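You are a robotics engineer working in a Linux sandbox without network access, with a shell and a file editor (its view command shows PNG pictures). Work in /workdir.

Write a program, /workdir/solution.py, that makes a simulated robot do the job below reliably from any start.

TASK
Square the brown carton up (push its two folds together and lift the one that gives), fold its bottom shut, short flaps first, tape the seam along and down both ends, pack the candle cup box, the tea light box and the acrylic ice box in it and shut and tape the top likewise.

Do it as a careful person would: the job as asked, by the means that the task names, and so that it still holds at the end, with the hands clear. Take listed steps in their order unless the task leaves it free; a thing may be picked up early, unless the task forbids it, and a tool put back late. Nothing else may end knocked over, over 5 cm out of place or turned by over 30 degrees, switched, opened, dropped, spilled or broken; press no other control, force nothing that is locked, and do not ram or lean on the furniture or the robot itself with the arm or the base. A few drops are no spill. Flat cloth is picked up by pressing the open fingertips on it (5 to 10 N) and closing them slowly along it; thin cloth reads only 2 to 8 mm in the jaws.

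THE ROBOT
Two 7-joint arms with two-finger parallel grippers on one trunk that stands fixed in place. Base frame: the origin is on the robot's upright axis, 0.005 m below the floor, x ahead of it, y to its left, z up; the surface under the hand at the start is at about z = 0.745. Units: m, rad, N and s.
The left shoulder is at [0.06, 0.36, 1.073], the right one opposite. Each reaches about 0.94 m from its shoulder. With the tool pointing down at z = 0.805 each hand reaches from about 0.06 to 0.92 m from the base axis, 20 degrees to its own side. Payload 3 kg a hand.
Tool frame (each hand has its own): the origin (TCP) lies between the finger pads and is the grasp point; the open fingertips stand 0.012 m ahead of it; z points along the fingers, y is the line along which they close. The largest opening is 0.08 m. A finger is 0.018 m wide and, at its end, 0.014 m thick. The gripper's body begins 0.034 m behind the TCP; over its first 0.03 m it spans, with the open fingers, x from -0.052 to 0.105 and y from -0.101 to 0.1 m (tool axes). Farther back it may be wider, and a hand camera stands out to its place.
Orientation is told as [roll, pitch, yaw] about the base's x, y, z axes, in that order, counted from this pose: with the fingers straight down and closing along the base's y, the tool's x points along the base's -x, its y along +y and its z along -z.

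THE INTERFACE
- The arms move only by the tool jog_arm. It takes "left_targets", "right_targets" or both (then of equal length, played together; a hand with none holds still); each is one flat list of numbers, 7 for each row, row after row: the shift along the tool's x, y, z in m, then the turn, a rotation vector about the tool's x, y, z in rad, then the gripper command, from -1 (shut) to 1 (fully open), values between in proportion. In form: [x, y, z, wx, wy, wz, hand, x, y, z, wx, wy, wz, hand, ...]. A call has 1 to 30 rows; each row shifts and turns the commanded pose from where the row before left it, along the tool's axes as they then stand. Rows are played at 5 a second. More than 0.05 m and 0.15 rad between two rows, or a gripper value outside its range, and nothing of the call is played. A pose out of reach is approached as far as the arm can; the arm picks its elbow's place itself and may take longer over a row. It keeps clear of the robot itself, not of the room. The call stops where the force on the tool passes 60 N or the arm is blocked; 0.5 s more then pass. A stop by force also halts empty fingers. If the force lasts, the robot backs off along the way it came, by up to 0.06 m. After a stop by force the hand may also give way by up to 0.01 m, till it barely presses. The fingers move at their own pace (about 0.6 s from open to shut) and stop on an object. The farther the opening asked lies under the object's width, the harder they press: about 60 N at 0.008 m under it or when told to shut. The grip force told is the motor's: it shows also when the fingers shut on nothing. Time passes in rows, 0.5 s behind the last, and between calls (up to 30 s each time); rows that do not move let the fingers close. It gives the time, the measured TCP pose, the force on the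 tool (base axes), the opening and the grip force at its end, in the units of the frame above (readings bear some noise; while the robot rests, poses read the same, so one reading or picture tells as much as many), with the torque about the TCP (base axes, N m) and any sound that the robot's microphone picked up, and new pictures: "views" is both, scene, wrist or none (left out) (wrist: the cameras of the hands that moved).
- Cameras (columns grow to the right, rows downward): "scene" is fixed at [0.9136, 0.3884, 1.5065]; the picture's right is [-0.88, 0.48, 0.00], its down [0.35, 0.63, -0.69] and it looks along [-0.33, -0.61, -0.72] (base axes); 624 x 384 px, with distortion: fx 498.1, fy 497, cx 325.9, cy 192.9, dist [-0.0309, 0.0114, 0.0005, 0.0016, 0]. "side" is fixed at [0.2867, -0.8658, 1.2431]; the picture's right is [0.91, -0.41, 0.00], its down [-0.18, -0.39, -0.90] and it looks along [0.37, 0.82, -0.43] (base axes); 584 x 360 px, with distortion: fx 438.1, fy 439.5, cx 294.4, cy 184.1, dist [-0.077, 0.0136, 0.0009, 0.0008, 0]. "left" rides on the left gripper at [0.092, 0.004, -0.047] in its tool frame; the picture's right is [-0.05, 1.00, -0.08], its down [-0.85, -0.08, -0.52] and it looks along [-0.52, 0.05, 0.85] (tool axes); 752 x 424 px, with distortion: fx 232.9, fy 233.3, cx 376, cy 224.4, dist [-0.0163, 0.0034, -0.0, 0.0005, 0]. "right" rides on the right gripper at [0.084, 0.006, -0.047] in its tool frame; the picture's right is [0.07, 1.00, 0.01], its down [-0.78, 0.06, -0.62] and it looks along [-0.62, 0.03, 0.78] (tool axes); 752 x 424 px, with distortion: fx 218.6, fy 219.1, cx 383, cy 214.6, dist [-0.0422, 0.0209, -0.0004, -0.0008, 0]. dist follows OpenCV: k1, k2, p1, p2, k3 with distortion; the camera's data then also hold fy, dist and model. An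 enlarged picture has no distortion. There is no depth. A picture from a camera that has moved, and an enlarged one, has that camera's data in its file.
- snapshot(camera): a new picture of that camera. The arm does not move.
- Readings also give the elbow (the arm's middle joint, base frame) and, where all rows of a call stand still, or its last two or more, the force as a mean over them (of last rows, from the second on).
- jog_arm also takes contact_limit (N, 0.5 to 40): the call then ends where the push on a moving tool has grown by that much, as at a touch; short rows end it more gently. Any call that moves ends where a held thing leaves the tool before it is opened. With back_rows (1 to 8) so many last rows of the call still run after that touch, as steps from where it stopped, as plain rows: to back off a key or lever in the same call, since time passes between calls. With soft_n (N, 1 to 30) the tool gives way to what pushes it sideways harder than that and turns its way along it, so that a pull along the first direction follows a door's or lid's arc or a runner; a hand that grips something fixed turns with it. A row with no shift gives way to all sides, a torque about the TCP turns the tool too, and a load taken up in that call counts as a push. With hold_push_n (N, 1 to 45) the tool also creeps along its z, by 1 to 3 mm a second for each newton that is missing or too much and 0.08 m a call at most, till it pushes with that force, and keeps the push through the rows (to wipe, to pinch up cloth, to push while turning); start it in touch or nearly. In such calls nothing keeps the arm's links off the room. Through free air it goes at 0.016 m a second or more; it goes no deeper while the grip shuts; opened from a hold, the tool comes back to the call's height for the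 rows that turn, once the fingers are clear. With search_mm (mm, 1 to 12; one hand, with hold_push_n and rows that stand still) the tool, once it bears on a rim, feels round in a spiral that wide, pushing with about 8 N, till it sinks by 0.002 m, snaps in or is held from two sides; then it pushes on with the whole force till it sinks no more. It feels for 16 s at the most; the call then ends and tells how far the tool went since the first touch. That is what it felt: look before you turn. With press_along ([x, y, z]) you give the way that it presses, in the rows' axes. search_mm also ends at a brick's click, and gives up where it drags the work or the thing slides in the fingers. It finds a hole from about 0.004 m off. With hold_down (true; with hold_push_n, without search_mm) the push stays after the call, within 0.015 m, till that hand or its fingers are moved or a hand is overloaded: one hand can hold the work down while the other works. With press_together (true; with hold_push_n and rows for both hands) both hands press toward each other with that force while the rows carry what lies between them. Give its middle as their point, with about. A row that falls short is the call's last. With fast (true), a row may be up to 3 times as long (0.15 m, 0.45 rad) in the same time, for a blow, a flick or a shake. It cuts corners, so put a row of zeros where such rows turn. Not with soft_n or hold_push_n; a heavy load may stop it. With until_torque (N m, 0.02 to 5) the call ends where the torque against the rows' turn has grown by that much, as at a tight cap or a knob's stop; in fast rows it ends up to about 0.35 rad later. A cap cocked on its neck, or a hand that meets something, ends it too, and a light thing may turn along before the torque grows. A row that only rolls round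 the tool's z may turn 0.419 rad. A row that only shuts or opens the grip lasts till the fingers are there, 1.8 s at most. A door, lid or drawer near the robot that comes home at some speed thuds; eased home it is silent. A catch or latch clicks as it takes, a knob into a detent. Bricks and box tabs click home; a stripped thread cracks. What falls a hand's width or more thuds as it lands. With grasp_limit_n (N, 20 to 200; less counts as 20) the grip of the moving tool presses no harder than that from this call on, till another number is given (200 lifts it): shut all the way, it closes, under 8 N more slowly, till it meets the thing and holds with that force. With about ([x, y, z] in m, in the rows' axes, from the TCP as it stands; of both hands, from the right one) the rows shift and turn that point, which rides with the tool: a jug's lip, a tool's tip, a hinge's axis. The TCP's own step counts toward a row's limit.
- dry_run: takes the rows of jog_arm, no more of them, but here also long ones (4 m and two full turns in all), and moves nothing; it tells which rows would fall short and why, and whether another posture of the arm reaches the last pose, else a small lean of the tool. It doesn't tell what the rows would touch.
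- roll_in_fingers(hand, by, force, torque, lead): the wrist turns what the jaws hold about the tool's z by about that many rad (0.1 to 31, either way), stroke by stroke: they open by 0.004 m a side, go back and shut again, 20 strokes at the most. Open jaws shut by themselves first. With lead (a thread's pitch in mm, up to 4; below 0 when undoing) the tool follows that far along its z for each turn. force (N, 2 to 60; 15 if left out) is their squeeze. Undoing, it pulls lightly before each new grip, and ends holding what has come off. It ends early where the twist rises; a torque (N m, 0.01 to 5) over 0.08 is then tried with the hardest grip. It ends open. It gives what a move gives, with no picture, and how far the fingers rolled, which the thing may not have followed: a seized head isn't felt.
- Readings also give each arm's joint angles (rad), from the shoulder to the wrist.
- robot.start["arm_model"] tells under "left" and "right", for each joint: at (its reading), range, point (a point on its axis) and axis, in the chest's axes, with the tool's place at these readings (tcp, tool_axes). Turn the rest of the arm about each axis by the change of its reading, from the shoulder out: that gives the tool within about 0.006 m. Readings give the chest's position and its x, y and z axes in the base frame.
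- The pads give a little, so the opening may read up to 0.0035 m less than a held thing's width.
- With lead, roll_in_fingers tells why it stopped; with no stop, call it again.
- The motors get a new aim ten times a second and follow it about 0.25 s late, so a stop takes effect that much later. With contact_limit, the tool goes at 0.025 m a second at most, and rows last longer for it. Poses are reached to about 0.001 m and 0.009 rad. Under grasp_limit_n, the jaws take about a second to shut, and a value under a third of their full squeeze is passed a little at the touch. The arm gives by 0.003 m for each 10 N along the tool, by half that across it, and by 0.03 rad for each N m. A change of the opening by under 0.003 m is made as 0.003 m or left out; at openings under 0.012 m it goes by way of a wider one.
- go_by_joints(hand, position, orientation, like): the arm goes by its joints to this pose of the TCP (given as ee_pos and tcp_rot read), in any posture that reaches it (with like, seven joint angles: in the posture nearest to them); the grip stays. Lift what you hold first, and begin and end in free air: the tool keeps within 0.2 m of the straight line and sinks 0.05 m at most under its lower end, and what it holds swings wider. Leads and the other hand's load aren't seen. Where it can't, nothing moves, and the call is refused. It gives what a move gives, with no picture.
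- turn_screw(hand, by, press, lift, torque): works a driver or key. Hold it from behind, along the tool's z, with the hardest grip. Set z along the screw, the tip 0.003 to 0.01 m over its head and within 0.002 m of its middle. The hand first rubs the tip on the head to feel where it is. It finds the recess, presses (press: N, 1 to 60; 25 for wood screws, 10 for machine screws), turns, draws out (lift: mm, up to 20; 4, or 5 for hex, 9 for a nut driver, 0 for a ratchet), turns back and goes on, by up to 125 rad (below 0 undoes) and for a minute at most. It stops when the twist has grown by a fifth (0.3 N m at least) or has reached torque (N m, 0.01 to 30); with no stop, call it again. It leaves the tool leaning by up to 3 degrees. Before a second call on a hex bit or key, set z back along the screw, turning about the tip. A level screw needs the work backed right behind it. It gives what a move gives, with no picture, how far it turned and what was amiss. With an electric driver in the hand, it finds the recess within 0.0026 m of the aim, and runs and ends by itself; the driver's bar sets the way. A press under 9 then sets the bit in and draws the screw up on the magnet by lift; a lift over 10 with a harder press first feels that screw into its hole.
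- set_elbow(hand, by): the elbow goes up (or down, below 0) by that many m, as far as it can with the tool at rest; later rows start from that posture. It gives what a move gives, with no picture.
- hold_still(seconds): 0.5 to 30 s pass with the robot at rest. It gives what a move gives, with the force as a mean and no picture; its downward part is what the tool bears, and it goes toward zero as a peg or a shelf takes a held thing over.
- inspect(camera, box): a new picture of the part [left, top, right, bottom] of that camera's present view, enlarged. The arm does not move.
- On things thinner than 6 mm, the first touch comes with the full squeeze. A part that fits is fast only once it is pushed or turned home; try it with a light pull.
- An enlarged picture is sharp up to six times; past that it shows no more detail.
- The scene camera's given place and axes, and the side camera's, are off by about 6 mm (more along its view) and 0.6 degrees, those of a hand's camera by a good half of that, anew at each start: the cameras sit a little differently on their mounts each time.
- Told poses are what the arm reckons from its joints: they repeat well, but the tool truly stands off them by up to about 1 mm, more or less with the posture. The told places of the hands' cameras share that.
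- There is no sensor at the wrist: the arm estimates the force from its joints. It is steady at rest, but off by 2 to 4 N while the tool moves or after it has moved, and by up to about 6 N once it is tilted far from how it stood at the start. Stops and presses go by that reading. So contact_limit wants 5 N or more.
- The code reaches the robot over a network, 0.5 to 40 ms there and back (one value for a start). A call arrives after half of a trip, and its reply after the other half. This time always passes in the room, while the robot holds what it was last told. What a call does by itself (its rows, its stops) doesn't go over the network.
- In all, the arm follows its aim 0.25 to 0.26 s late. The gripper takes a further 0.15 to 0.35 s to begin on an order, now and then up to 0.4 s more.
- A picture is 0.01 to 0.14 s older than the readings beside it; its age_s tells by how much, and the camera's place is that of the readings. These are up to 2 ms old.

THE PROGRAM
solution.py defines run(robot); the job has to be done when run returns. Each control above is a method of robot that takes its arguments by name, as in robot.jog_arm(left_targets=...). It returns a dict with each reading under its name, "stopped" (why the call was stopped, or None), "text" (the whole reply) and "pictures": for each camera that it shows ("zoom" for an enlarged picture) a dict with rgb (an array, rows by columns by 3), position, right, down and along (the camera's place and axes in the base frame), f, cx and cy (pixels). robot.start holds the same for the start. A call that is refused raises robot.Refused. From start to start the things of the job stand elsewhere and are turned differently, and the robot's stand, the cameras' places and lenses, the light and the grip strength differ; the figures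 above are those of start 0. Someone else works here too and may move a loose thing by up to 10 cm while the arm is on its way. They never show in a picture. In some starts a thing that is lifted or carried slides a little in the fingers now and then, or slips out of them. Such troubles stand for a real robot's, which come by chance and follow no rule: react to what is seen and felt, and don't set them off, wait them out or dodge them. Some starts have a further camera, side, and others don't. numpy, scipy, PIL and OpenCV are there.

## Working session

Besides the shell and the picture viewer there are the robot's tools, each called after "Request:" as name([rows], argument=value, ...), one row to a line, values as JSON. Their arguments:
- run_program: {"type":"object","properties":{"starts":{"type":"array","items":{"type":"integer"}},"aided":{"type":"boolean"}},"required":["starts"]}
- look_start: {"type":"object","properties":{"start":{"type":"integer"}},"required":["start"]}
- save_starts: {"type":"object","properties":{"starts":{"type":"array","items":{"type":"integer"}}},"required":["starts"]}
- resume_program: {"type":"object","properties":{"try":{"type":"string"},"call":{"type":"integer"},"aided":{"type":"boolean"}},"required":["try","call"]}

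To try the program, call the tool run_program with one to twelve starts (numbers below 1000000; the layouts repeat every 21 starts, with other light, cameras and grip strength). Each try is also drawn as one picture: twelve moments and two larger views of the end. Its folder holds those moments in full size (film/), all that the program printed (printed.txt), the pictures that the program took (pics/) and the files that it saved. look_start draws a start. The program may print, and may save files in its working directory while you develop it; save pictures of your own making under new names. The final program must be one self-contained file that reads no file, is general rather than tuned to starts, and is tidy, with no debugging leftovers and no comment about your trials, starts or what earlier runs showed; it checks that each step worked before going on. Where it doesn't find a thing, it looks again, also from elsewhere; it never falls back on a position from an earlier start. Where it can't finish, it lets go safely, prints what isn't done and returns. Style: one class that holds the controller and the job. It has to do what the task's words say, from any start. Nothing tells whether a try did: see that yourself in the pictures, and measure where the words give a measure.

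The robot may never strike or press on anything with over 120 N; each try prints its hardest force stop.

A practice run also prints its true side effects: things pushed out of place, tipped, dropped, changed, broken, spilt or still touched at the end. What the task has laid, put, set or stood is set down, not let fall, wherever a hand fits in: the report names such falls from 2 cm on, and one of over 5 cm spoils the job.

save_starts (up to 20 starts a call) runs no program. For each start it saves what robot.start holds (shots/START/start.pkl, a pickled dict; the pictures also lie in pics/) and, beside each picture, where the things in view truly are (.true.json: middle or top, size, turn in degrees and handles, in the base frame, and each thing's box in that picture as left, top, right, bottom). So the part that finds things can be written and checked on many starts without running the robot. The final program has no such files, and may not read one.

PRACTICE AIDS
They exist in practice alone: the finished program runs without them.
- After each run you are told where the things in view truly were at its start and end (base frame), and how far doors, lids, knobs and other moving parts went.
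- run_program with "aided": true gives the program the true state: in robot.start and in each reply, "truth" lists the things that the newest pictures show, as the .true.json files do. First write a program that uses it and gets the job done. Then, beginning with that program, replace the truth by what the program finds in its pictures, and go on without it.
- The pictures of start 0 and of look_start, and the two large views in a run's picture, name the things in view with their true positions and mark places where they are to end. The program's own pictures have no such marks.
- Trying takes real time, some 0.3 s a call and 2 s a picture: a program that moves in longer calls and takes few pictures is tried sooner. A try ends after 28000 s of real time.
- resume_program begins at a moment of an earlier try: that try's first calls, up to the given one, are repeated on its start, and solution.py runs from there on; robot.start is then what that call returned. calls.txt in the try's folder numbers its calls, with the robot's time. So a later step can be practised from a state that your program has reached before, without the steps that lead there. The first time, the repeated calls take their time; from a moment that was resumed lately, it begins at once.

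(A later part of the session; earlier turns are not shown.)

Request:
run_program(starts=[114,115,116,117,118,119,120,121,122,123,129,133])

```text
start 114: the program ran to its end; ended at 1524 s after 558 calls; force stops 2, the hardest at 60 N; side effects: none; picture: runs/116_start114/film.png
truly, at the start (base frame, m): brown carton middle [0.708, -0.217, 0.737], turned -78.0 degrees; candle cup box middle [0.46, -0.111, 0.756], turned 132.0 degrees; brown carton inside top [0.665, -0.226, 0.806], turned -78.0 degrees; tea light box middle [0.517, -0.03, 0.754], turned -67.0 degrees; acrylic ice box middle [0.641, 0.012, 0.755], turned -65.0 degrees; brown carton back bottom flap middle [0.652, -0.366, 0.745], turned to 0.0 degrees (shut 90.0, open 0.0); brown carton left bottom flap middle [0.623, -0.206, 0.743], turned to 0.0 degrees (shut 90.0, open 0.0); brown carton right bottom flap middle [0.661, -0.392, 0.739], turned to -0.0 degrees (shut 90.0, open 0.0); brown carton front bottom flap middle [0.625, -0.234, 0.737], turned to 0.0 degrees (shut 90.0, open 0.0); brown carton left wall middle [0.703, -0.19, 0.743], turned to 2.0 degrees (shut 90.0, open 0.0); brown carton back wall middle [0.735, -0.349, 0.745], turned to 178.0 degrees (shut 90.0, open 0.0); brown carton left top flap middle [0.782, -0.173, 0.743], turned to 0.0 degrees (shut 90.0, open 0.0); brown carton right wall middle [0.741, -0.376, 0.739], turned to 2.0 degrees (shut 90.0, open 0.0); leaflet middle [0.935, 0.012, 0.868], turned -41.0 degrees; brown carton front top flap middle [0.792, -0.2, 0.737], turned to 0.0 degrees (shut 90.0, open 0.0)
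truly, at the end (base frame, m): brown carton middle [0.561, -0.2, 0.787], turned -170.0 degrees; candle cup box middle [0.585, -0.123, 0.763], turned -79.0 degrees; tea light box middle [0.512, -0.142, 0.761], turned 101.0 degrees; acrylic ice box middle [0.569, -0.129, 0.804], turned 101.0 degrees
truly, parts that move: brown carton back bottom flap turns from 90 (shut) to 0 (open) degrees: 0 at the start, -26.5 to 90.4 on the way, 90 at the end; brown carton left bottom flap turns from 90 (shut) to 0 (open) degrees: 0 at the start, -26.8 to 113.9 on the way, 89.7 at the end; brown carton right bottom flap turns from 90 (shut) to 0 (open) degrees: -0 at the start, -23.3 to 115.4 on the way, 89.7 at the end; brown carton front bottom flap turns from 90 (shut) to 0 (open) degrees: 0 at the start, -0.6 to 90.4 on the way, 90 at the end; brown carton left wall turns from 90 (shut) to 0 (open) degrees: 2 at the start, 2 to 135 on the way, 87.9 at the end; brown carton back wall turns from 90 (shut) to 0 (open) degrees: 178 at the start, 45 to 178 on the way, 92.1 at the end; brown carton left top flap turns from 90 (shut) to 0 (open) degrees: 0 at the start, -53.9 to 92.6 on the way, 89.8 at the end; brown carton right wall turns from 90 (shut) to 0 (open) degrees: 2 at the start, 2 to 135 on the way, 87.9 at the end
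Trouble: the tea light box has been moved
Trouble: stopped in row 10 (right hand): the force on the tool passed its limit at 60 N (the readings are from after the stop); the commanded pose is now the measured one
The carton is packed, shut and taped.

start 115: the program ran to its end; ended at 1448 s after 535 calls; force stops 0; side effects: none; picture: runs/116_start115/film.png
truly, at the start (base frame, m): brown carton middle [0.656, 0.088, 0.733], turned 64.0 degrees; candle cup box middle [0.524, 0.375, 0.752], turned -117.0 degrees; brown carton inside top [0.696, 0.068, 0.802], turned 64.0 degrees; tea light box middle [0.417, 0.244, 0.75], turned -151.0 degrees; acrylic ice box middle [0.387, 0.137, 0.751], turned -33.0 degrees; brown carton back top flap middle [0.639, 0.246, 0.742], turned to 0.0 degrees (shut 90.0, open 0.0); brown carton right top flap middle [0.655, 0.269, 0.735], turned to -0.0 degrees (shut 90.0, open 0.0); brown carton front top flap middle [0.58, 0.125, 0.733], turned to 0.0 degrees (shut 90.0, open 0.0); brown carton left top flap middle [0.571, 0.099, 0.739], turned to 0.0 degrees (shut 90.0, open 0.0); brown carton back wall middle [0.716, 0.209, 0.742], turned to 178.0 degrees (shut 90.0, open 0.0); brown carton left wall middle [0.644, 0.063, 0.739], turned to 2.0 degrees (shut 90.0, open 0.0); brown carton back bottom flap middle [0.792, 0.171, 0.742], turned to 0.0 degrees (shut 90.0, open 0.0)
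truly, at the end (base frame, m): brown carton middle [0.483, 0.229, 0.784], turned 10.0 degrees; candle cup box middle [0.535, 0.168, 0.759], turned 103.0 degrees; brown carton inside top [0.495, 0.161, 0.739], turned 10.0 degrees; tea light box middle [0.458, 0.153, 0.757], turned 101.0 degrees; acrylic ice box middle [0.521, 0.161, 0.8], turned -79.0 degrees; brown carton front top flap middle [0.489, 0.195, 0.834], turned to 90.4 degrees (shut 90.0, open 0.0); brown carton right top flap middle [0.557, 0.172, 0.83], turned to 90.0 degrees (shut 90.0, open 0.0); brown carton left top flap middle [0.434, 0.15, 0.83], turned to 90.0 degrees (shut 90.0, open 0.0); door lever middle [0.47, 0.965, 1.012], turned to -0.0 degrees (shut 0.0, open 40.0)
truly, parts that move: brown carton back top flap turns from 90 (shut) to 0 (open) degrees: 0 at the start, -53.6 to 90.3 on the way, 90.3 at the end; brown carton right top flap turns from 90 (shut) to 0 (open) degrees: -0 at the start, -54.4 to 94.3 on the way, 90 at the end; brown carton front top flap turns from 90 (shut) to 0 (open) degrees: 0 at the start, -54.2 to 90.4 on the way, 90.4 at the end; brown carton left top flap turns from 90 (shut) to 0 (open) degrees: 0 at the start, -53.6 to 90.7 on the way, 90 at the end; brown carton back wall turns from 90 (shut) to 0 (open) degrees: 178 at the start, 45 to 178 on the way, 90.2 at the end; brown carton left wall turns from 90 (shut) to 0 (open) degrees: 2 at the start, 2 to 135 on the way, 89.8 at the end; brown carton back bottom flap turns from 90 (shut) to 0 (open) degrees: 0 at the start, -16.5 to 90.4 on the way, 90 at the end; brown carton right bottom flap turns from 90 (shut) to 0 (open) degrees: -0 at the start, -26 to 120.2 on the way, 89.7 at the end
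Trouble: stopped in row 4 (left hand): the held thing left the tool; the commanded pose is now the measured one
The carton is packed, shut and taped.

start 116: the program ran to its end; ended at 1326 s after 489 calls; force stops 0; side effects: none; picture: runs/116_start116/film.png
truly, at the start (base frame, m): brown carton middle [0.671, -0.113, 0.742], turned -52.0 degrees; candle cup box middle [0.545, 0.049, 0.761], turned 116.0 degrees; brown carton inside top [0.636, -0.141, 0.811], turned -52.0 degrees; tea light box middle [0.427, 0.02, 0.759], turned -131.0 degrees; acrylic ice box middle [0.681, 0.115, 0.76], turned -74.0 degrees; brown carton back bottom flap middle [0.689, -0.272, 0.751], turned to 0.0 degrees (shut 90.0, open 0.0); brown carton right bottom flap middle [0.709, -0.291, 0.744], turned to -0.0 degrees (shut 90.0, open 0.0); brown carton front bottom flap middle [0.605, -0.166, 0.742], turned to 0.0 degrees (shut 90.0, open 0.0); brown carton left bottom flap middle [0.591, -0.142, 0.748], turned to 0.0 degrees (shut 90.0, open 0.0); brown carton back wall middle [0.755, -0.219, 0.751], turned to 178.0 degrees (shut 90.0, open 0.0); brown carton right wall middle [0.773, -0.241, 0.744], turned to 2.0 degrees (shut 90.0, open 0.0); brown carton left wall middle [0.654, -0.092, 0.748], turned to 2.0 degrees (shut 90.0, open 0.0); brown carton back top flap middle [0.822, -0.166, 0.751], turned to 0.0 degrees (shut 90.0, open 0.0); brown carton right top flap middle [0.836, -0.19, 0.744], turned to -0.0 degrees (shut 90.0, open 0.0); brown carton left top flap middle [0.718, -0.041, 0.748], turned to 0.0 degrees (shut 90.0, open 0.0); brown carton front top flap middle [0.738, -0.061, 0.742], turned to 0.0 degrees (shut 90.0, open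 0.0)
truly, at the end (base frame, m): brown carton middle [0.563, -0.085, 0.793], turned -180.0 degrees; candle cup box middle [0.604, -0.016, 0.768], turned -89.0 degrees; brown carton inside top [0.563, -0.016, 0.748], turned -180.0 degrees; tea light box middle [0.521, -0.019, 0.766], turned 89.0 degrees; acrylic ice box middle [0.587, -0.018, 0.809], turned -88.0 degrees; door lever middle [0.803, 0.75, 1.021], turned to -0.0 degrees (shut 0.0, open 40.0)
truly, parts that move: brown carton back bottom flap turns from 90 (shut) to 0 (open) degrees: 0 at the start, -29.8 to 90.4 on the way, 90 at the end; brown carton right bottom flap turns from 90 (shut) to 0 (open) degrees: -0 at the start, -26.9 to 113.8 on the way, 89.7 at the end; brown carton front bottom flap turns from 90 (shut) to 0 (open) degrees: 0 at the start, 0 to 90.4 on the way, 90 at the end; brown carton left bottom flap turns from 90 (shut) to 0 (open) degrees: 0 at the start, -23.9 to 114.7 on the way, 89.7 at the end; brown carton back wall turns from 90 (shut) to 0 (open) degrees: 178 at the start, 46 to 178 on the way, 91.5 at the end; brown carton right wall turns from 90 (shut) to 0 (open) degrees: 2 at the start, 2 to 134 on the way, 88.5 at the end; brown carton left wall turns from 90 (shut) to 0 (open) degrees: 2 at the start, 2 to 134 on the way, 88.5 at the end; brown carton back top flap turns from 90 (shut) to 0 (open) degrees: 0 at the start, -53.6 to 90.2 on the way, 90.2 at the end
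The carton is packed, shut and taped.

start 117: the program ran to its end; ended at 1407 s after 520 calls; force stops 1, the hardest at 60 N; side effects: none; picture: runs/116_start117/film.png
truly, at the start (base frame, m): brown carton middle [0.694, -0.22, 0.746], turned -44.0 degrees; candle cup box middle [0.433, -0.109, 0.765], turned 149.0 degrees; brown carton inside top [0.663, -0.252, 0.815], turned -44.0 degrees; tea light box middle [0.492, 0.027, 0.763], turned 38.0 degrees; acrylic ice box middle [0.564, -0.039, 0.764], turned -26.0 degrees; brown carton left bottom flap middle [0.618, -0.259, 0.752], turned to 0.0 degrees (shut 90.0, open 0.0); brown carton front bottom flap middle [0.635, -0.281, 0.746], turned to 0.0 degrees (shut 90.0, open 0.0); brown carton left wall middle [0.674, -0.201, 0.752], turned to 2.0 degrees (shut 90.0, open 0.0); brown carton back bottom flap middle [0.731, -0.375, 0.755], turned to 0.0 degrees (shut 90.0, open 0.0); brown carton right bottom flap middle [0.753, -0.392, 0.748], turned to -0.0 degrees (shut 90.0, open 0.0); brown carton left top flap middle [0.731, -0.143, 0.752], turned to 0.0 degrees (shut 90.0, open 0.0); brown carton back wall middle [0.791, -0.314, 0.755], turned to 178.0 degrees (shut 90.0, open 0.0); brown carton front top flap middle [0.754, -0.159, 0.746], turned to 0.0 degrees (shut 90.0, open 0.0)
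truly, at the end (base frame, m): brown carton middle [0.595, -0.101, 0.797], turned -179.0 degrees; candle cup box middle [0.635, -0.036, 0.772], turned 91.0 degrees; brown carton inside top [0.594, -0.032, 0.752], turned -179.0 degrees; tea light box middle [0.551, -0.037, 0.77], turned -90.0 degrees; acrylic ice box middle [0.618, -0.033, 0.813], turned -90.0 degrees; door lever middle [0.812, 0.642, 1.025], turned to -0.0 degrees (shut 0.0, open 40.0); door middle [0.647, 0.879, 1.003], turned to 0.0 degrees (shut 0.0, open 100.0)
truly, parts that move: brown carton left bottom flap turns from 90 (shut) to 0 (open) degrees: 0 at the start, -23.4 to 114.8 on the way, 89.7 at the end; brown carton front bottom flap turns from 90 (shut) to 0 (open) degrees: 0 at the start, -0.3 to 90.4 on the way, 90 at the end; brown carton left wall turns from 90 (shut) to 0 (open) degrees: 2 at the start, 2 to 134.3 on the way, 89.7 at the end; brown carton back bottom flap turns from 90 (shut) to 0 (open) degrees: 0 at the start, -28.6 to 90.3 on the way, 90 at the end; brown carton right bottom flap turns from 90 (shut) to 0 (open) degrees: -0 at the start, -26.7 to 115.7 on the way, 89.7 at the end; brown carton left top flap turns from 90 (shut) to 0 (open) degrees: 0 at the start, -54.1 to 92.4 on the way, 89.8 at the end; brown carton back wall turns from 90 (shut) to 0 (open) degrees: 178 at the start, 45.7 to 178 on the way, 90.3 at the end; brown carton front top flap turns from 90 (shut) to 0 (open) degrees: 0 at the start, -55.1 to 90.2 on the way, 90 at the end
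The carton is packed, shut and taped.

start 118: the program ran to its end; ended at 1464 s after 546 calls; force stops 0; side effects: none; picture: runs/116_start118/film.png
truly, at the start (base frame, m): brown carton middle [0.564, -0.093, 0.742], turned -14.0 degrees; candle cup box middle [0.702, 0.075, 0.762], turned 83.0 degrees; brown carton inside top [0.553, -0.136, 0.812], turned -14.0 degrees; tea light box middle [0.631, 0.121, 0.76], turned -104.0 degrees; acrylic ice box middle [0.488, 0.17, 0.761], turned 55.0 degrees; red tape gun middle [0.541, -0.353, 0.77], turned 57.0 degrees; brown carton left bottom flap middle [0.517, -0.165, 0.749], turned to 0.0 degrees (shut 90.0, open 0.0); brown carton front bottom flap middle [0.543, -0.175, 0.742], turned to 0.0 degrees (shut 90.0, open 0.0); brown carton left top flap middle [0.557, -0.007, 0.749], turned to 0.0 degrees (shut 90.0, open 0.0); brown carton front top flap middle [0.585, -0.01, 0.742], turned to 0.0 degrees (shut 90.0, open 0.0); brown carton left wall middle [0.537, -0.086, 0.749], turned to 2.0 degrees (shut 90.0, open 0.0); brown carton back bottom flap middle [0.674, -0.209, 0.751], turned to 0.0 degrees (shut 90.0, open 0.0); brown carton back top flap middle [0.716, -0.044, 0.751], turned to 0.0 degrees (shut 90.0, open 0.0); brown carton back wall middle [0.695, -0.126, 0.751], turned to 178.0 degrees (shut 90.0, open 0.0)
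truly, at the end (base frame, m): brown carton middle [0.61, -0.085, 0.793], turned 179.0 degrees; candle cup box middle [0.645, -0.023, 0.769], turned -91.0 degrees; brown carton inside top [0.611, -0.016, 0.748], turned 179.0 degrees; tea light box middle [0.574, -0.022, 0.767], turned 90.0 degrees; acrylic ice box middle [0.636, -0.026, 0.81], turned -90.0 degrees; red tape gun middle [0.538, -0.358, 0.77], turned 57.0 degrees
truly, parts that move: brown carton left bottom flap turns from 90 (shut) to 0 (open) degrees: 0 at the start, -27 to 115 on the way, 89.7 at the end; brown carton front bottom flap turns from 90 (shut) to 0 (open) degrees: 0 at the start, -0.4 to 90.4 on the way, 90 at the end; brown carton left top flap turns from 90 (shut) to 0 (open) degrees: 0 at the start, -54 to 91.4 on the way, 89.8 at the end; brown carton front top flap turns from 90 (shut) to 0 (open) degrees: 0 at the start, -54.3 to 90.1 on the way, 90 at the end; brown carton left wall turns from 90 (shut) to 0 (open) degrees: 2 at the start, 2 to 134.2 on the way, 87.2 at the end; brown carton back bottom flap turns from 90 (shut) to 0 (open) degrees: 0 at the start, -26.7 to 90.3 on the way, 90 at the end; brown carton back top flap turns from 90 (shut) to 0 (open) degrees: 0 at the start, -53.8 to 90.1 on the way, 90.1 at the end; brown carton back wall turns from 90 (shut) to 0 (open) degrees: 178 at the start, 45.8 to 178 on the way, 92.8 at the end
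Trouble: the tape gun does not go down
The carton is packed, shut and taped.

start 119: the program ran to its end; ended at 1383 s after 528 calls; force stops 3, the hardest at 102 N; side effects: none; picture: runs/116_start119/film.png
truly, at the start (base frame, m): brown carton middle [0.459, -0.099, 0.744], turned -120.0 degrees; candle cup box middle [0.45, 0.085, 0.764], turned 69.0 degrees; brown carton inside top [0.42, -0.077, 0.814], turned -120.0 degrees; tea light box middle [0.356, 0.135, 0.762], turned -171.0 degrees; acrylic ice box middle [0.643, 0.102, 0.763], turned -143.0 degrees; brown carton left top flap middle [0.543, -0.117, 0.751], turned to 0.0 degrees (shut 90.0, open 0.0); brown carton front top flap middle [0.532, -0.142, 0.744], turned to 0.0 degrees (shut 90.0, open 0.0); brown carton back top flap middle [0.464, -0.259, 0.753], turned to 0.0 degrees (shut 90.0, open 0.0); brown carton right top flap middle [0.446, -0.281, 0.747], turned to -0.0 degrees (shut 90.0, open 0.0); brown carton left wall middle [0.473, -0.076, 0.751], turned to 2.0 degrees (shut 90.0, open 0.0); brown carton back wall middle [0.39, -0.216, 0.753], turned to 178.0 degrees (shut 90.0, open 0.0); brown carton right wall middle [0.376, -0.24, 0.747], turned to 2.0 degrees (shut 90.0, open 0.0); red tape gun middle [0.474, -0.435, 0.772], turned 13.0 degrees; leaflet middle [0.835, -0.234, 0.875], turned -74.0 degrees; brown carton left bottom flap middle [0.403, -0.034, 0.751], turned to 0.0 degrees (shut 90.0, open 0.0); brown carton front bottom flap middle [0.385, -0.056, 0.744], turned to 0.0 degrees (shut 90.0, open 0.0)
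truly, at the end (base frame, m): brown carton middle [0.498, 0.001, 0.795], turned -169.0 degrees; candle cup box middle [0.526, 0.076, 0.771], turned 101.0 degrees; brown carton inside top [0.485, 0.069, 0.75], turned -169.0 degrees; tea light box middle [0.443, 0.058, 0.769], turned 101.0 degrees; acrylic ice box middle [0.507, 0.072, 0.812], turned 101.0 degrees; red tape gun middle [0.472, -0.439, 0.772], turned 13.0 degrees
truly, parts that move: brown carton left top flap turns from 90 (shut) to 0 (open) degrees: 0 at the start, -54.7 to 92.9 on the way, 90 at the end; brown carton front top flap turns from 90 (shut) to 0 (open) degrees: 0 at the start, -53.5 to 90.3 on the way, 90.3 at the end; brown carton back top flap turns from 90 (shut) to 0 (open) degrees: 0 at the start, -54.8 to 90.4 on the way, 90.4 at the end; brown carton right top flap turns from 90 (shut) to 0 (open) degrees: -0 at the start, -57.5 to 92 on the way, 90 at the end; brown carton left wall turns from 90 (shut) to 0 (open) degrees: 2 at the start, 2 to 135 on the way, 89.5 at the end; brown carton back wall turns from 90 (shut) to 0 (open) degrees: 178 at the start, 45 to 178 on the way, 90.6 at the end; brown carton right wall turns from 90 (shut) to 0 (open) degrees: 2 at the start, 2 to 135 on the way, 89.5 at the end; brown carton left bottom flap turns from 90 (shut) to 0 (open) degrees: 0 at the start, -23.4 to 117.7 on the way, 89.7 at the end
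Trouble: stopped in row 9 (right hand): the force on the tool passed its limit at 94 N (the readings are from after the stop); the commanded pose is now the measured one
Trouble: stopped in row 8 (right hand): the force on the tool passed its limit at 79 N (the readings are from after the stop); the commanded pose is now the measured one
Trouble: stopped in row 8 (right hand): the force on the tool passed its limit at 102 N (the readings are from after the stop); the commanded pose is now the measured one
The carton is packed, shut and taped.

start 120: the program ran to its end; ended at 1465 s after 555 calls; force stops 0; side effects: none; picture: runs/116_start120/film.png
truly, at the start (base frame, m): brown carton middle [0.671, -0.304, 0.746], turned -30.0 degrees; candle cup box middle [0.533, -0.148, 0.765], turned 15.0 degrees; brown carton inside top [0.649, -0.342, 0.815], turned -30.0 degrees; tea light box middle [0.604, 0.04, 0.763], turned -58.0 degrees; acrylic ice box middle [0.772, -0.041, 0.764], turned 49.0 degrees; brown carton left bottom flap middle [0.607, -0.36, 0.752], turned to 0.0 degrees (shut 90.0, open 0.0); brown carton front bottom flap middle [0.629, -0.377, 0.746], turned to 0.0 degrees (shut 90.0, open 0.0); brown carton left top flap middle [0.688, -0.22, 0.752], turned to 0.0 degrees (shut 90.0, open 0.0); brown carton left wall middle [0.647, -0.29, 0.752], turned to 2.0 degrees (shut 90.0, open 0.0); brown carton front top flap middle [0.714, -0.23, 0.746], turned to 0.0 degrees (shut 90.0, open 0.0); brown carton back bottom flap middle [0.746, -0.445, 0.755], turned to 0.0 degrees (shut 90.0, open 0.0); brown carton right bottom flap middle [0.771, -0.455, 0.748], turned to -0.0 degrees (shut 90.0, open 0.0); brown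 carton back wall middle [0.788, -0.371, 0.755], turned to 178.0 degrees (shut 90.0, open 0.0); brown carton right wall middle [0.812, -0.385, 0.748], turned to 2.0 degrees (shut 90.0, open 0.0)
truly, at the end (base frame, m): brown carton middle [0.595, -0.134, 0.797], turned -180.0 degrees; candle cup box middle [0.636, -0.066, 0.772], turned 92.0 degrees; brown carton inside top [0.595, -0.064, 0.752], turned -180.0 degrees; tea light box middle [0.555, -0.063, 0.77], turned -88.0 degrees; acrylic ice box middle [0.618, -0.064, 0.813], turned -88.0 degrees; door middle [0.687, 0.851, 1.003], turned to 0.0 degrees (shut 0.0, open 100.0); door lever middle [0.852, 0.614, 1.025], turned to -0.0 degrees (shut 0.0, open 40.0)
truly, parts that move: brown carton left bottom flap turns from 90 (shut) to 0 (open) degrees: 0 at the start, -24.4 to 113.8 on the way, 89.7 at the end; brown carton front bottom flap turns from 90 (shut) to 0 (open) degrees: 0 at the start, -0.4 to 90.4 on the way, 90 at the end; brown carton left top flap turns from 90 (shut) to 0 (open) degrees: 0 at the start, -54.2 to 91 on the way, 89.8 at the end; brown carton left wall turns from 90 (shut) to 0 (open) degrees: 2 at the start, 2 to 135 on the way, 89.8 at the end; brown carton front top flap turns from 90 (shut) to 0 (open) degrees: 0 at the start, -54.3 to 90 on the way, 90 at the end; brown carton back bottom flap turns from 90 (shut) to 0 (open) degrees: 0 at the start, -23.5 to 90.3 on the way, 90 at the end; brown carton right bottom flap turns from 90 (shut) to 0 (open) degrees: -0 at the start, -24.3 to 115 on the way, 89.7 at the end; brown carton back wall turns from 90 (shut) to 0 (open) degrees: 178 at the start, 45 to 178 on the way, 90.2 at the end
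The carton is packed, shut and taped.

start 121: the program ran to its end; ended at 495 s after 141 calls; force stops 0; side effects: none; picture: runs/116_start121/film.png
truly, at the start (base frame, m): brown carton middle [0.633, -0.108, 0.739], turned -49.0 degrees; candle cup box middle [0.797, 0.009, 0.758], turned 81.0 degrees; brown carton inside top [0.599, -0.137, 0.808], turned -49.0 degrees; tea light box middle [0.603, 0.132, 0.756], turned 58.0 degrees; acrylic ice box middle [0.516, 0.178, 0.757], turned 110.0 degrees; brown carton left top flap middle [0.676, -0.034, 0.745], turned to 0.0 degrees (shut 90.0, open 0.0); brown carton front top flap middle [0.697, -0.053, 0.739], turned to 0.0 degrees (shut 90.0, open 0.0); brown carton left bottom flap middle [0.553, -0.14, 0.745], turned to 0.0 degrees (shut 90.0, open 0.0); brown carton front bottom flap middle [0.568, -0.163, 0.739], turned to 0.0 degrees (shut 90.0, open 0.0); brown carton left wall middle [0.615, -0.087, 0.745], turned to 2.0 degrees (shut 90.0, open 0.0); brown carton back bottom flap middle [0.656, -0.266, 0.747], turned to 0.0 degrees (shut 90.0, open 0.0); brown carton right bottom flap middle [0.677, -0.284, 0.741], turned to -0.0 degrees (shut 90.0, open 0.0); brown carton back wall middle [0.72, -0.21, 0.747], turned to 178.0 degrees (shut 90.0, open 0.0); red tape gun middle [0.688, -0.446, 0.766], turned -41.0 degrees; brown carton back top flap middle [0.785, -0.155, 0.747], turned to 0.0 degrees (shut 90.0, open 0.0)
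truly, at the end (base frame, m): brown carton middle [0.489, -0.1, 0.739], turned -83.0 degrees; candle cup box middle [0.511, -0.592, 0.758], turned 20.0 degrees; brown carton inside top [0.445, -0.106, 0.808], turned -83.0 degrees; tea light box middle [0.671, -0.137, 0.756], turned 63.0 degrees; acrylic ice box middle [0.452, -0.318, 0.757], turned 150.0 degrees; red tape gun middle [0.689, -0.446, 0.766], turned -42.0 degrees; brown carton right bottom flap middle [0.427, -0.264, 0.771], turned to 0.1 degrees (shut 90.0, open 0.0)
truly, parts that move: brown carton left top flap turns from 90 (shut) to 0 (open) degrees: 0 at the start, 0 to 1.2 on the way, 1.2 at the end; brown carton front top flap turns from 90 (shut) to 0 (open) degrees: 0 at the start, 0 to 0.6 on the way, 0.6 at the end; brown carton left bottom flap turns from 90 (shut) to 0 (open) degrees: 0 at the start, 0 to 0 on the way, 0 at the end; brown carton front bottom flap turns from 90 (shut) to 0 (open) degrees: 0 at the start, 0 to 0 on the way, 0 at the end; brown carton left wall turns from 90 (shut) to 0 (open) degrees: 2 at the start, 2 to 87.9 on the way, 28.9 at the end; brown carton back bottom flap turns from 90 (shut) to 0 (open) degrees: 0 at the start, 0 to 0 on the way, 0 at the end; brown carton right bottom flap turns from 90 (shut) to 0 (open) degrees: -0 at the start, -0 to 0.1 on the way, 0.1 at the end; brown carton back wall turns from 90 (shut) to 0 (open) degrees: 178 at the start, 92.1 to 178 on the way, 151.1 at the end
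Trouble: a flap is not in the fingers
Trouble: the carton has been moved
Trouble: the carton has been moved
Trouble: a pose was out of reach
Trouble: the carton has been moved
Stopped (the carton has been moved). Not done: squaring the carton up, and all that follows it.

start 122: the program ran to its end; ended at 1312 s after 490 calls; force stops 0; side effects: none; picture: runs/116_start122/film.png
truly, at the start (base frame, m): candle cup box middle [0.588, 0.131, 0.752], turned -18.0 degrees; brown carton inside top [0.522, -0.129, 0.802], turned -156.0 degrees; tea light box middle [0.403, 0.076, 0.75], turned 114.0 degrees; acrylic ice box middle [0.646, 0.025, 0.751], turned 23.0 degrees; brown carton back top flap middle [0.451, -0.302, 0.741], turned to 0.0 degrees (shut 90.0, open 0.0); brown carton back wall middle [0.416, -0.224, 0.741], turned to 178.0 degrees (shut 90.0, open 0.0); brown carton right top flap middle [0.424, -0.309, 0.735], turned to -0.0 degrees (shut 90.0, open 0.0); brown carton right wall middle [0.391, -0.235, 0.735], turned to 2.0 degrees (shut 90.0, open 0.0); brown carton back bottom flap middle [0.382, -0.146, 0.741], turned to 0.0 degrees (shut 90.0, open 0.0); brown carton right bottom flap middle [0.358, -0.161, 0.735], turned to -0.0 degrees (shut 90.0, open 0.0); brown carton front top flap middle [0.574, -0.247, 0.732], turned to 0.0 degrees (shut 90.0, open 0.0); brown carton left top flap middle [0.598, -0.233, 0.739], turned to 0.0 degrees (shut 90.0, open 0.0); brown carton left wall middle [0.565, -0.158, 0.739], turned to 2.0 degrees (shut 90.0, open 0.0); red tape gun middle [0.491, -0.492, 0.76], turned 54.0 degrees; brown carton front bottom flap middle [0.506, -0.092, 0.732], turned to 0.0 degrees (shut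 90.0, open 0.0); brown carton left bottom flap middle [0.532, -0.084, 0.739], turned to 0.0 degrees (shut 90.0, open 0.0)
truly, at the end (base frame, m): brown carton middle [0.561, 0.082, 0.783], turned 0.0 degrees; candle cup box middle [0.602, 0.011, 0.759], turned 89.0 degrees; brown carton inside top [0.561, 0.013, 0.738], turned 0.0 degrees; tea light box middle [0.524, 0.013, 0.757], turned 92.0 degrees; acrylic ice box middle [0.589, 0.011, 0.8], turned -90.0 degrees; red tape gun middle [0.488, -0.496, 0.76], turned 54.0 degrees
truly, parts that move: brown carton back top flap turns from 90 (shut) to 0 (open) degrees: 0 at the start, -53.1 to 90.2 on the way, 90.2 at the end; brown carton back wall turns from 90 (shut) to 0 (open) degrees: 178 at the start, 45 to 178 on the way, 91.8 at the end; brown carton right top flap turns from 90 (shut) to 0 (open) degrees: -0 at the start, -54.2 to 91.2 on the way, 90 at the end; brown carton right wall turns from 90 (shut) to 0 (open) degrees: 2 at the start, 2 to 135 on the way, 88.2 at the end; brown carton back bottom flap turns from 90 (shut) to 0 (open) degrees: 0 at the start, -26.2 to 90.4 on the way, 90 at the end; brown carton right bottom flap turns from 90 (shut) to 0 (open) degrees: -0 at the start, -25.6 to 113.8 on the way, 89.7 at the end; brown carton front top flap turns from 90 (shut) to 0 (open) degrees: 0 at the start, -55.4 to 90.3 on the way, 90.3 at the end; brown carton left top flap turns from 90 (shut) to 0 (open) degrees: 0 at the start, -54.2 to 91 on the way, 90 at the end
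The carton is packed, shut and taped.

start 123: the program ran to its end; ended at 1361 s after 507 calls; force stops 0; side effects: none; picture: runs/116_start123/film.png
truly, at the start (base frame, m): brown carton middle [0.468, -0.132, 0.737], turned -101.0 degrees; candle cup box middle [0.475, 0.135, 0.756], turned -91.0 degrees; brown carton inside top [0.424, -0.123, 0.806], turned -101.0 degrees; tea light box middle [0.348, 0.121, 0.754], turned 72.0 degrees; acrylic ice box middle [0.615, 0.145, 0.755], turned 53.0 degrees; brown carton back top flap middle [0.526, -0.28, 0.745], turned to 0.0 degrees (shut 90.0, open 0.0); brown carton back wall middle [0.443, -0.264, 0.745], turned to 178.0 degrees (shut 90.0, open 0.0); brown carton right wall middle [0.437, -0.291, 0.739], turned to 2.0 degrees (shut 90.0, open 0.0); brown carton front top flap middle [0.552, -0.148, 0.737], turned to 0.0 degrees (shut 90.0, open 0.0); brown carton left top flap middle [0.553, -0.12, 0.743], turned to 0.0 degrees (shut 90.0, open 0.0); red tape gun middle [0.46, -0.459, 0.764], turned 28.0 degrees; brown carton left wall middle [0.473, -0.104, 0.743], turned to 2.0 degrees (shut 90.0, open 0.0); brown carton back bottom flap middle [0.359, -0.248, 0.745], turned to 0.0 degrees (shut 90.0, open 0.0); brown carton right bottom flap middle [0.358, -0.276, 0.739], turned to -0.0 degrees (shut 90.0, open 0.0); leaflet middle [0.818, -0.153, 0.868], turned -88.0 degrees; brown carton left bottom flap middle [0.394, -0.089, 0.743], turned to 0.0 degrees (shut 90.0, open 0.0)
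truly, at the end (base frame, m): brown carton middle [0.479, 0.014, 0.787], turned -170.0 degrees; candle cup box middle [0.508, 0.09, 0.763], turned -80.0 degrees; brown carton inside top [0.467, 0.083, 0.743], turned -170.0 degrees; tea light box middle [0.426, 0.074, 0.761], turned -80.0 degrees; acrylic ice box middle [0.49, 0.085, 0.804], turned -78.0 degrees; red tape gun middle [0.457, -0.463, 0.764], turned 27.0 degrees
truly, parts that move: brown carton back top flap turns from 90 (shut) to 0 (open) degrees: 0 at the start, -53.4 to 90.4 on the way, 90.4 at the end; brown carton back wall turns from 90 (shut) to 0 (open) degrees: 178 at the start, 45 to 178 on the way, 90.1 at the end; brown carton right wall turns from 90 (shut) to 0 (open) degrees: 2 at the start, 2 to 135 on the way, 89.9 at the end; brown carton front top flap turns from 90 (shut) to 0 (open) degrees: 0 at the start, -54.3 to 90.3 on the way, 90.2 at the end; brown carton left top flap turns from 90 (shut) to 0 (open) degrees: 0 at the start, -54.7 to 93.4 on the way, 90 at the end; brown carton left wall turns from 90 (shut) to 0 (open) degrees: 2 at the start, 2 to 135 on the way, 89.9 at the end; brown carton back bottom flap turns from 90 (shut) to 0 (open) degrees: 0 at the start, -25.2 to 90.3 on the way, 90 at the end; brown carton right bottom flap turns from 90 (shut) to 0 (open) degrees: -0 at the start, -25 to 115.3 on the way, 89.7 at the end
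Trouble: a flap is not in the fingers
The carton is packed, shut and taped.

start 129: the program ran to its end; ended at 1357 s after 502 calls; force stops 0; side effects: none; picture: runs/116_start129/film.png
truly, at the start (base frame, m): brown carton middle [0.666, -0.001, 0.737], turned -74.0 degrees; candle cup box middle [0.448, 0.035, 0.756], turned -32.0 degrees; brown carton inside top [0.623, -0.014, 0.806], turned -74.0 degrees; tea light box middle [0.461, 0.11, 0.754], turned -38.0 degrees; acrylic ice box middle [0.575, 0.15, 0.755], turned -140.0 degrees; brown carton back bottom flap middle [0.622, -0.155, 0.746], turned to 0.0 degrees (shut 90.0, open 0.0); brown carton front bottom flap middle [0.584, -0.025, 0.737], turned to 0.0 degrees (shut 90.0, open 0.0); brown carton right bottom flap middle [0.634, -0.18, 0.739], turned to -0.0 degrees (shut 90.0, open 0.0); brown carton left bottom flap middle [0.58, 0.002, 0.743], turned to 0.0 degrees (shut 90.0, open 0.0); brown carton back wall middle [0.704, -0.131, 0.746], turned to 178.0 degrees (shut 90.0, open 0.0); brown carton right wall middle [0.712, -0.157, 0.739], turned to 2.0 degrees (shut 90.0, open 0.0); brown carton left wall middle [0.658, 0.025, 0.743], turned to 2.0 degrees (shut 90.0, open 0.0); leaflet middle [0.879, 0.177, 0.868], turned -68.0 degrees; brown carton back top flap middle [0.785, -0.106, 0.746], turned to 0.0 degrees (shut 90.0, open 0.0); brown carton right top flap middle [0.79, -0.134, 0.739], turned to -0.0 degrees (shut 90.0, open 0.0); brown carton left top flap middle [0.736, 0.048, 0.743], turned to 0.0 degrees (shut 90.0, open 0.0)
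truly, at the end (base frame, m): brown carton middle [0.563, -0.087, 0.788], turned -180.0 degrees; candle cup box middle [0.603, -0.023, 0.763], turned 92.0 degrees; brown carton inside top [0.563, -0.017, 0.743], turned -180.0 degrees; tea light box middle [0.523, -0.022, 0.761], turned 92.0 degrees; acrylic ice box middle [0.585, -0.028, 0.804], turned -89.0 degrees; door lever middle [0.745, 0.785, 1.016], turned to -0.0 degrees (shut 0.0, open 40.0)
truly, parts that move: brown carton back bottom flap turns from 90 (shut) to 0 (open) degrees: 0 at the start, -29.6 to 90.3 on the way, 90 at the end; brown carton front bottom flap turns from 90 (shut) to 0 (open) degrees: 0 at the start, -0.4 to 90.4 on the way, 90 at the end; brown carton right bottom flap turns from 90 (shut) to 0 (open) degrees: -0 at the start, -26.9 to 115.6 on the way, 89.7 at the end; brown carton left bottom flap turns from 90 (shut) to 0 (open) degrees: 0 at the start, -23.6 to 116.2 on the way, 89.7 at the end; brown carton back wall turns from 90 (shut) to 0 (open) degrees: 178 at the start, 45.6 to 178 on the way, 91 at the end; brown carton right wall turns from 90 (shut) to 0 (open) degrees: 2 at the start, 2 to 134.4 on the way, 89 at the end; brown carton left wall turns from 90 (shut) to 0 (open) degrees: 2 at the start, 2 to 134.4 on the way, 89 at the end; brown carton back top flap turns from 90 (shut) to 0 (open) degrees: 0 at the start, -54.3 to 90.3 on the way, 90.3 at the end
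The carton is packed, shut and taped.

start 133: the program ran to its end; ended at 1523 s after 575 calls; force stops 0; side effects: none; picture: runs/116_start133/film.png
truly, at the start (base frame, m): brown carton middle [0.714, -0.282, 0.748], turned -66.0 degrees; candle cup box middle [0.505, -0.096, 0.767], turned 165.0 degrees; brown carton inside top [0.673, -0.299, 0.817], turned -66.0 degrees; tea light box middle [0.653, -0.095, 0.765], turned -59.0 degrees; acrylic ice box middle [0.788, -0.052, 0.766], turned 101.0 degrees; brown carton left bottom flap middle [0.628, -0.289, 0.754], turned to 0.0 degrees (shut 90.0, open 0.0); brown carton front bottom flap middle [0.636, -0.316, 0.748], turned to 0.0 degrees (shut 90.0, open 0.0); brown carton back bottom flap middle [0.689, -0.439, 0.757], turned to 0.0 degrees (shut 90.0, open 0.0); brown carton left wall middle [0.703, -0.256, 0.754], turned to 2.0 degrees (shut 90.0, open 0.0); brown carton right bottom flap middle [0.704, -0.463, 0.751], turned to -0.0 degrees (shut 90.0, open 0.0); brown carton left top flap middle [0.777, -0.224, 0.754], turned to 0.0 degrees (shut 90.0, open 0.0); brown carton back wall middle [0.767, -0.405, 0.757], turned to 178.0 degrees (shut 90.0, open 0.0); brown carton right wall middle [0.778, -0.431, 0.751], turned to 2.0 degrees (shut 90.0, open 0.0); brown carton front top flap middle [0.792, -0.248, 0.748], turned to 0.0 degrees (shut 90.0, open 0.0)
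truly, at the end (base frame, m): brown carton middle [0.633, -0.199, 0.799], turned -178.0 degrees; candle cup box middle [0.673, -0.137, 0.774], turned 93.0 degrees; brown carton inside top [0.631, -0.129, 0.754], turned -178.0 degrees; tea light box middle [0.59, -0.136, 0.772], turned -88.0 degrees; acrylic ice box middle [0.655, -0.13, 0.815], turned -89.0 degrees
truly, parts that move: brown carton left bottom flap turns from 90 (shut) to 0 (open) degrees: 0 at the start, -23.7 to 116.3 on the way, 89.7 at the end; brown carton front bottom flap turns from 90 (shut) to 0 (open) degrees: 0 at the start, -0.3 to 90.4 on the way, 90 at the end; brown carton back bottom flap turns from 90 (shut) to 0 (open) degrees: 0 at the start, -18.4 to 90.3 on the way, 90 at the end; brown carton left wall turns from 90 (shut) to 0 (open) degrees: 2 at the start, 2 to 135 on the way, 89.7 at the end; brown carton right bottom flap turns from 90 (shut) to 0 (open) degrees: -0 at the start, -25.1 to 113.1 on the way, 89.7 at the end; brown carton left top flap turns from 90 (shut) to 0 (open) degrees: 0 at the start, -53.9 to 92 on the way, 89.8 at the end; brown carton back wall turns from 90 (shut) to 0 (open) degrees: 178 at the start, 45 to 178 on the way, 90.3 at the end; brown carton right wall turns from 90 (shut) to 0 (open) degrees: 2 at the start, 2 to 135 on the way, 89.7 at the end
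Trouble: the candle cup box has been moved
The carton is packed, shut and taped.
```

```bash
cd /workdir; cp solution.py old/final_116.py; ls runs/116_start119; head -c 1500 runs/116_start119/calls.txt; echo; grep -n -i "force\|stop" runs/116_start119/calls.txt | cut -c1-200 | head -20
```

```text
calls.txt
film
film.png
pics
printed.txt
solution.py
1 1.6 s jog_arm
2 2.7 s jog_arm
3 5.4 s jog_arm
4 7.3 s jog_arm
5 10.3 s jog_arm
6 11.4 s jog_arm
7 14.4 s jog_arm
8 15.5 s jog_arm
9 21.3 s jog_arm
10 43.5 s jog_arm
11 46.4 s jog_arm
12 51.3 s jog_arm
13 64.3 s jog_arm
14 65.5 s jog_arm
15 71.3 s jog_arm
16 75.8 s jog_arm
17 76.9 s jog_arm
18 79.7 s jog_arm
19 82.6 s jog_arm
20 83.9 s jog_arm
21 85.2 s jog_arm
22 90.7 s jog_arm
23 91.8 s jog_arm
24 93.0 s jog_arm
25 94.9 s jog_arm
26 96.4 s jog_arm
27 97.7 s jog_arm
28 98.4 s jog_arm
29 104.2 s jog_arm
30 105.4 s jog_arm
31 113.3 s jog_arm
32 114.4 s jog_arm
33 120.0 s jog_arm
34 121.1 s jog_arm
35 123.8 s jog_arm
36 126.7 s jog_arm
37 128.0 s jog_arm
38 129.3 s jog_arm
39 134.6 s jog_arm
40 135.8 s jog_arm
41 136.9 s jog_arm
42 138.8 s jog_arm
43 140.3 s jog_arm
44 141.7 s jog_arm
45 142.5 s jog_arm
46 146.7 s jog_arm
47 149.2 s jog_arm
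48 150.4 s jog_arm
49 158.2 s jog_arm
50 163.1 s jog_arm
51 164.2 s jog_arm
52 167.0 s jog_arm
53 170.1 s jog_arm
54 171.4 s jog_arm
55 172.7 s jog_arm
56 178.1 s jog_arm
57 179.2 s jog_arm
58 180.3 s jog_arm
59 182.2 s jog_arm
60 183.6 s jog_arm
61 184.9 s jog_arm
62 185.6 s jog_arm
63 189.5 s jog_arm
64 192.4 s jog_arm
65 193.6 s jog_arm
66 197.8 s jog_arm
67 199.0 s jog_arm
68 200.7 s jog_arm
69 202.1 s jog_arm
70 204.2 s jog_arm
71 205.7 s jog_arm
72 206.6 s jog_arm
73 210.9 s jog_arm
74 213.9 s jog_arm
75 215.0 s jog_arm
76 217.1 s jog_arm
77 218.2 s jog_arm
78 222.7 s jog_arm
79 223.8 s jog_arm
80 225.4 s jog_arm
81 226.8 s jog_arm
82
```

View /workdir/runs/116_start121/film.png

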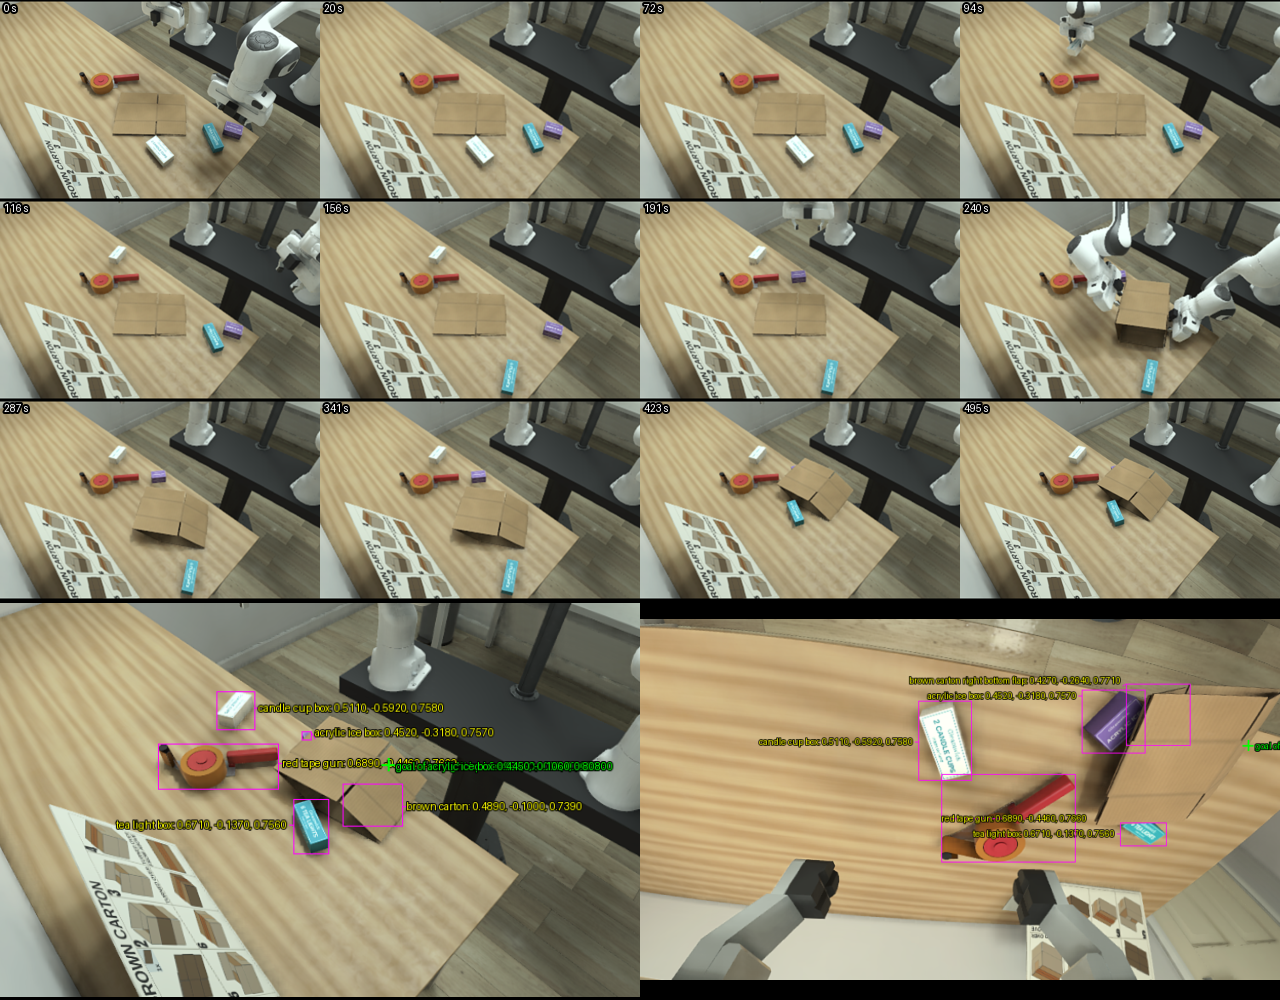

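```bash
cd /workdir && ls runs/116_start121/pics/*.png | tail -32 | xargs -n1 basename | tr '\n' ' '; cat $(ls runs/116_start119/pics/*.json | head -20 | tail -1) | head -c 600; ls runs/116_start119/pics/*.png | wc -l; cat mont.py
```

```text
007_right.png 010_left.png 010_right.png 020_left.png 026_right.png 034_right.png 044_left.png 048_left.png 056_left.png 064_left.png 069_right.png 077_right.png 085_right.png 087_right.png 095_right.png 097_left.png 097_right.png 112_right.png 115_right.png 124_left.png 127_left.png 130_left.png 133_left.png 135_left.png 145_right.png 147_left.png 147_right.png 153_left.png 157_right.png 162_left.png 170_left.png 174_right.png {"position": [0.5966, 0.0636, 0.9111], "right": [-0.6009, 0.799, -0.02], "down": [0.7644, 0.5819, 0.2778], "along": [0.2336, 0.1516, -0.9604], "f": 214.9, "cx": 374.2, "cy": 212.4, "fy": 215.4, "dist": [-0.0321, 0.0194, -0.0002, 0.0011, 0], "model": "radial", "age_s": 0.081}125
import sys,cv2,numpy as np,os
# usage: mont.py cols width files...
cols=int(sys.argv[1]); W=int(sys.argv[2]); fs=sys.argv[3:]
ims=[cv2.imread(f) for f in fs]
ims=[cv2.resize(i,(W,int(i.shape[0]*W/i.shape[1])),interpolation=cv2.INTER_AREA if i.shape[1]>W else cv2.INTER_CUBIC) for i in ims]
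for i,f in zip(ims,fs): cv2.putText(i,os.path.basename(f)[:-4],(4,14),0,0.5,(0,0,255),1,cv2.LINE_AA)
rows=[]
for k in range(0,len(ims),cols):
    r=ims[k:k+cols]; H=max(i.shape[0] for i in r)
    r=[np.pad(i,((0,H-i.shape[0]),(0,0),(0,0))) for i in r]
    r=np.hstack(r); rows.append(np.pad(r,((0,0),(0,W*cols-r.shape[1]),(0,0))))
cv2.imwrite('/workdir/tmp/a.png',np.vstack(rows))
```

```bash
cd /workdir; sed -n '92,141p' runs/116_start121/calls.txt | awk '{printf "%s:%s%s ", $1,$2,($4=="jog_arm"?"":"("$4")")}'; cd runs/116_start121/pics; python3 ../../../mont.py 3 500 115_right.png 124_left.png 127_left.png 130_left.png 133_left.png 135_left.png 145_right.png 147_left.png 147_right.png 153_left.png 157_right.png 162_left.png; ls ../film
```

```text
92:279.1 93:281.2 94:282.1 95:286.6 96:289.1 97:290.3 98:304.0 99:305.1 100:322.4 101:323.5 102:340.6 103:341.7 104:357.7 105:358.8 106:360.1 107:361.4 108:367.9 109:370.4 110:371.5 111:376.6 112:379.9 113:381.0 114:396.5 115:397.6 116:399.9 117:400.8 118:405.5 119:408.1 120:409.2 121:422.7 122:428.2 123:429.3 124:431.0 125:432.3 126:437.6 127:439.7 128:440.8 129:453.5 130:458.4 131:459.4 132:460.7 133:465.6 134:468.1 135:469.2 136:481.4 137:486.5 138:487.6 139:489.1 140:490.0 141:494.9 00_0s.png
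01_20s.png
02_72s.png
03_94s.png
04_116s.png
05_156s.png
06_191s.png
07_240s.png
08_287s.png
09_341s.png
10_423s.png
11_495s.png
```

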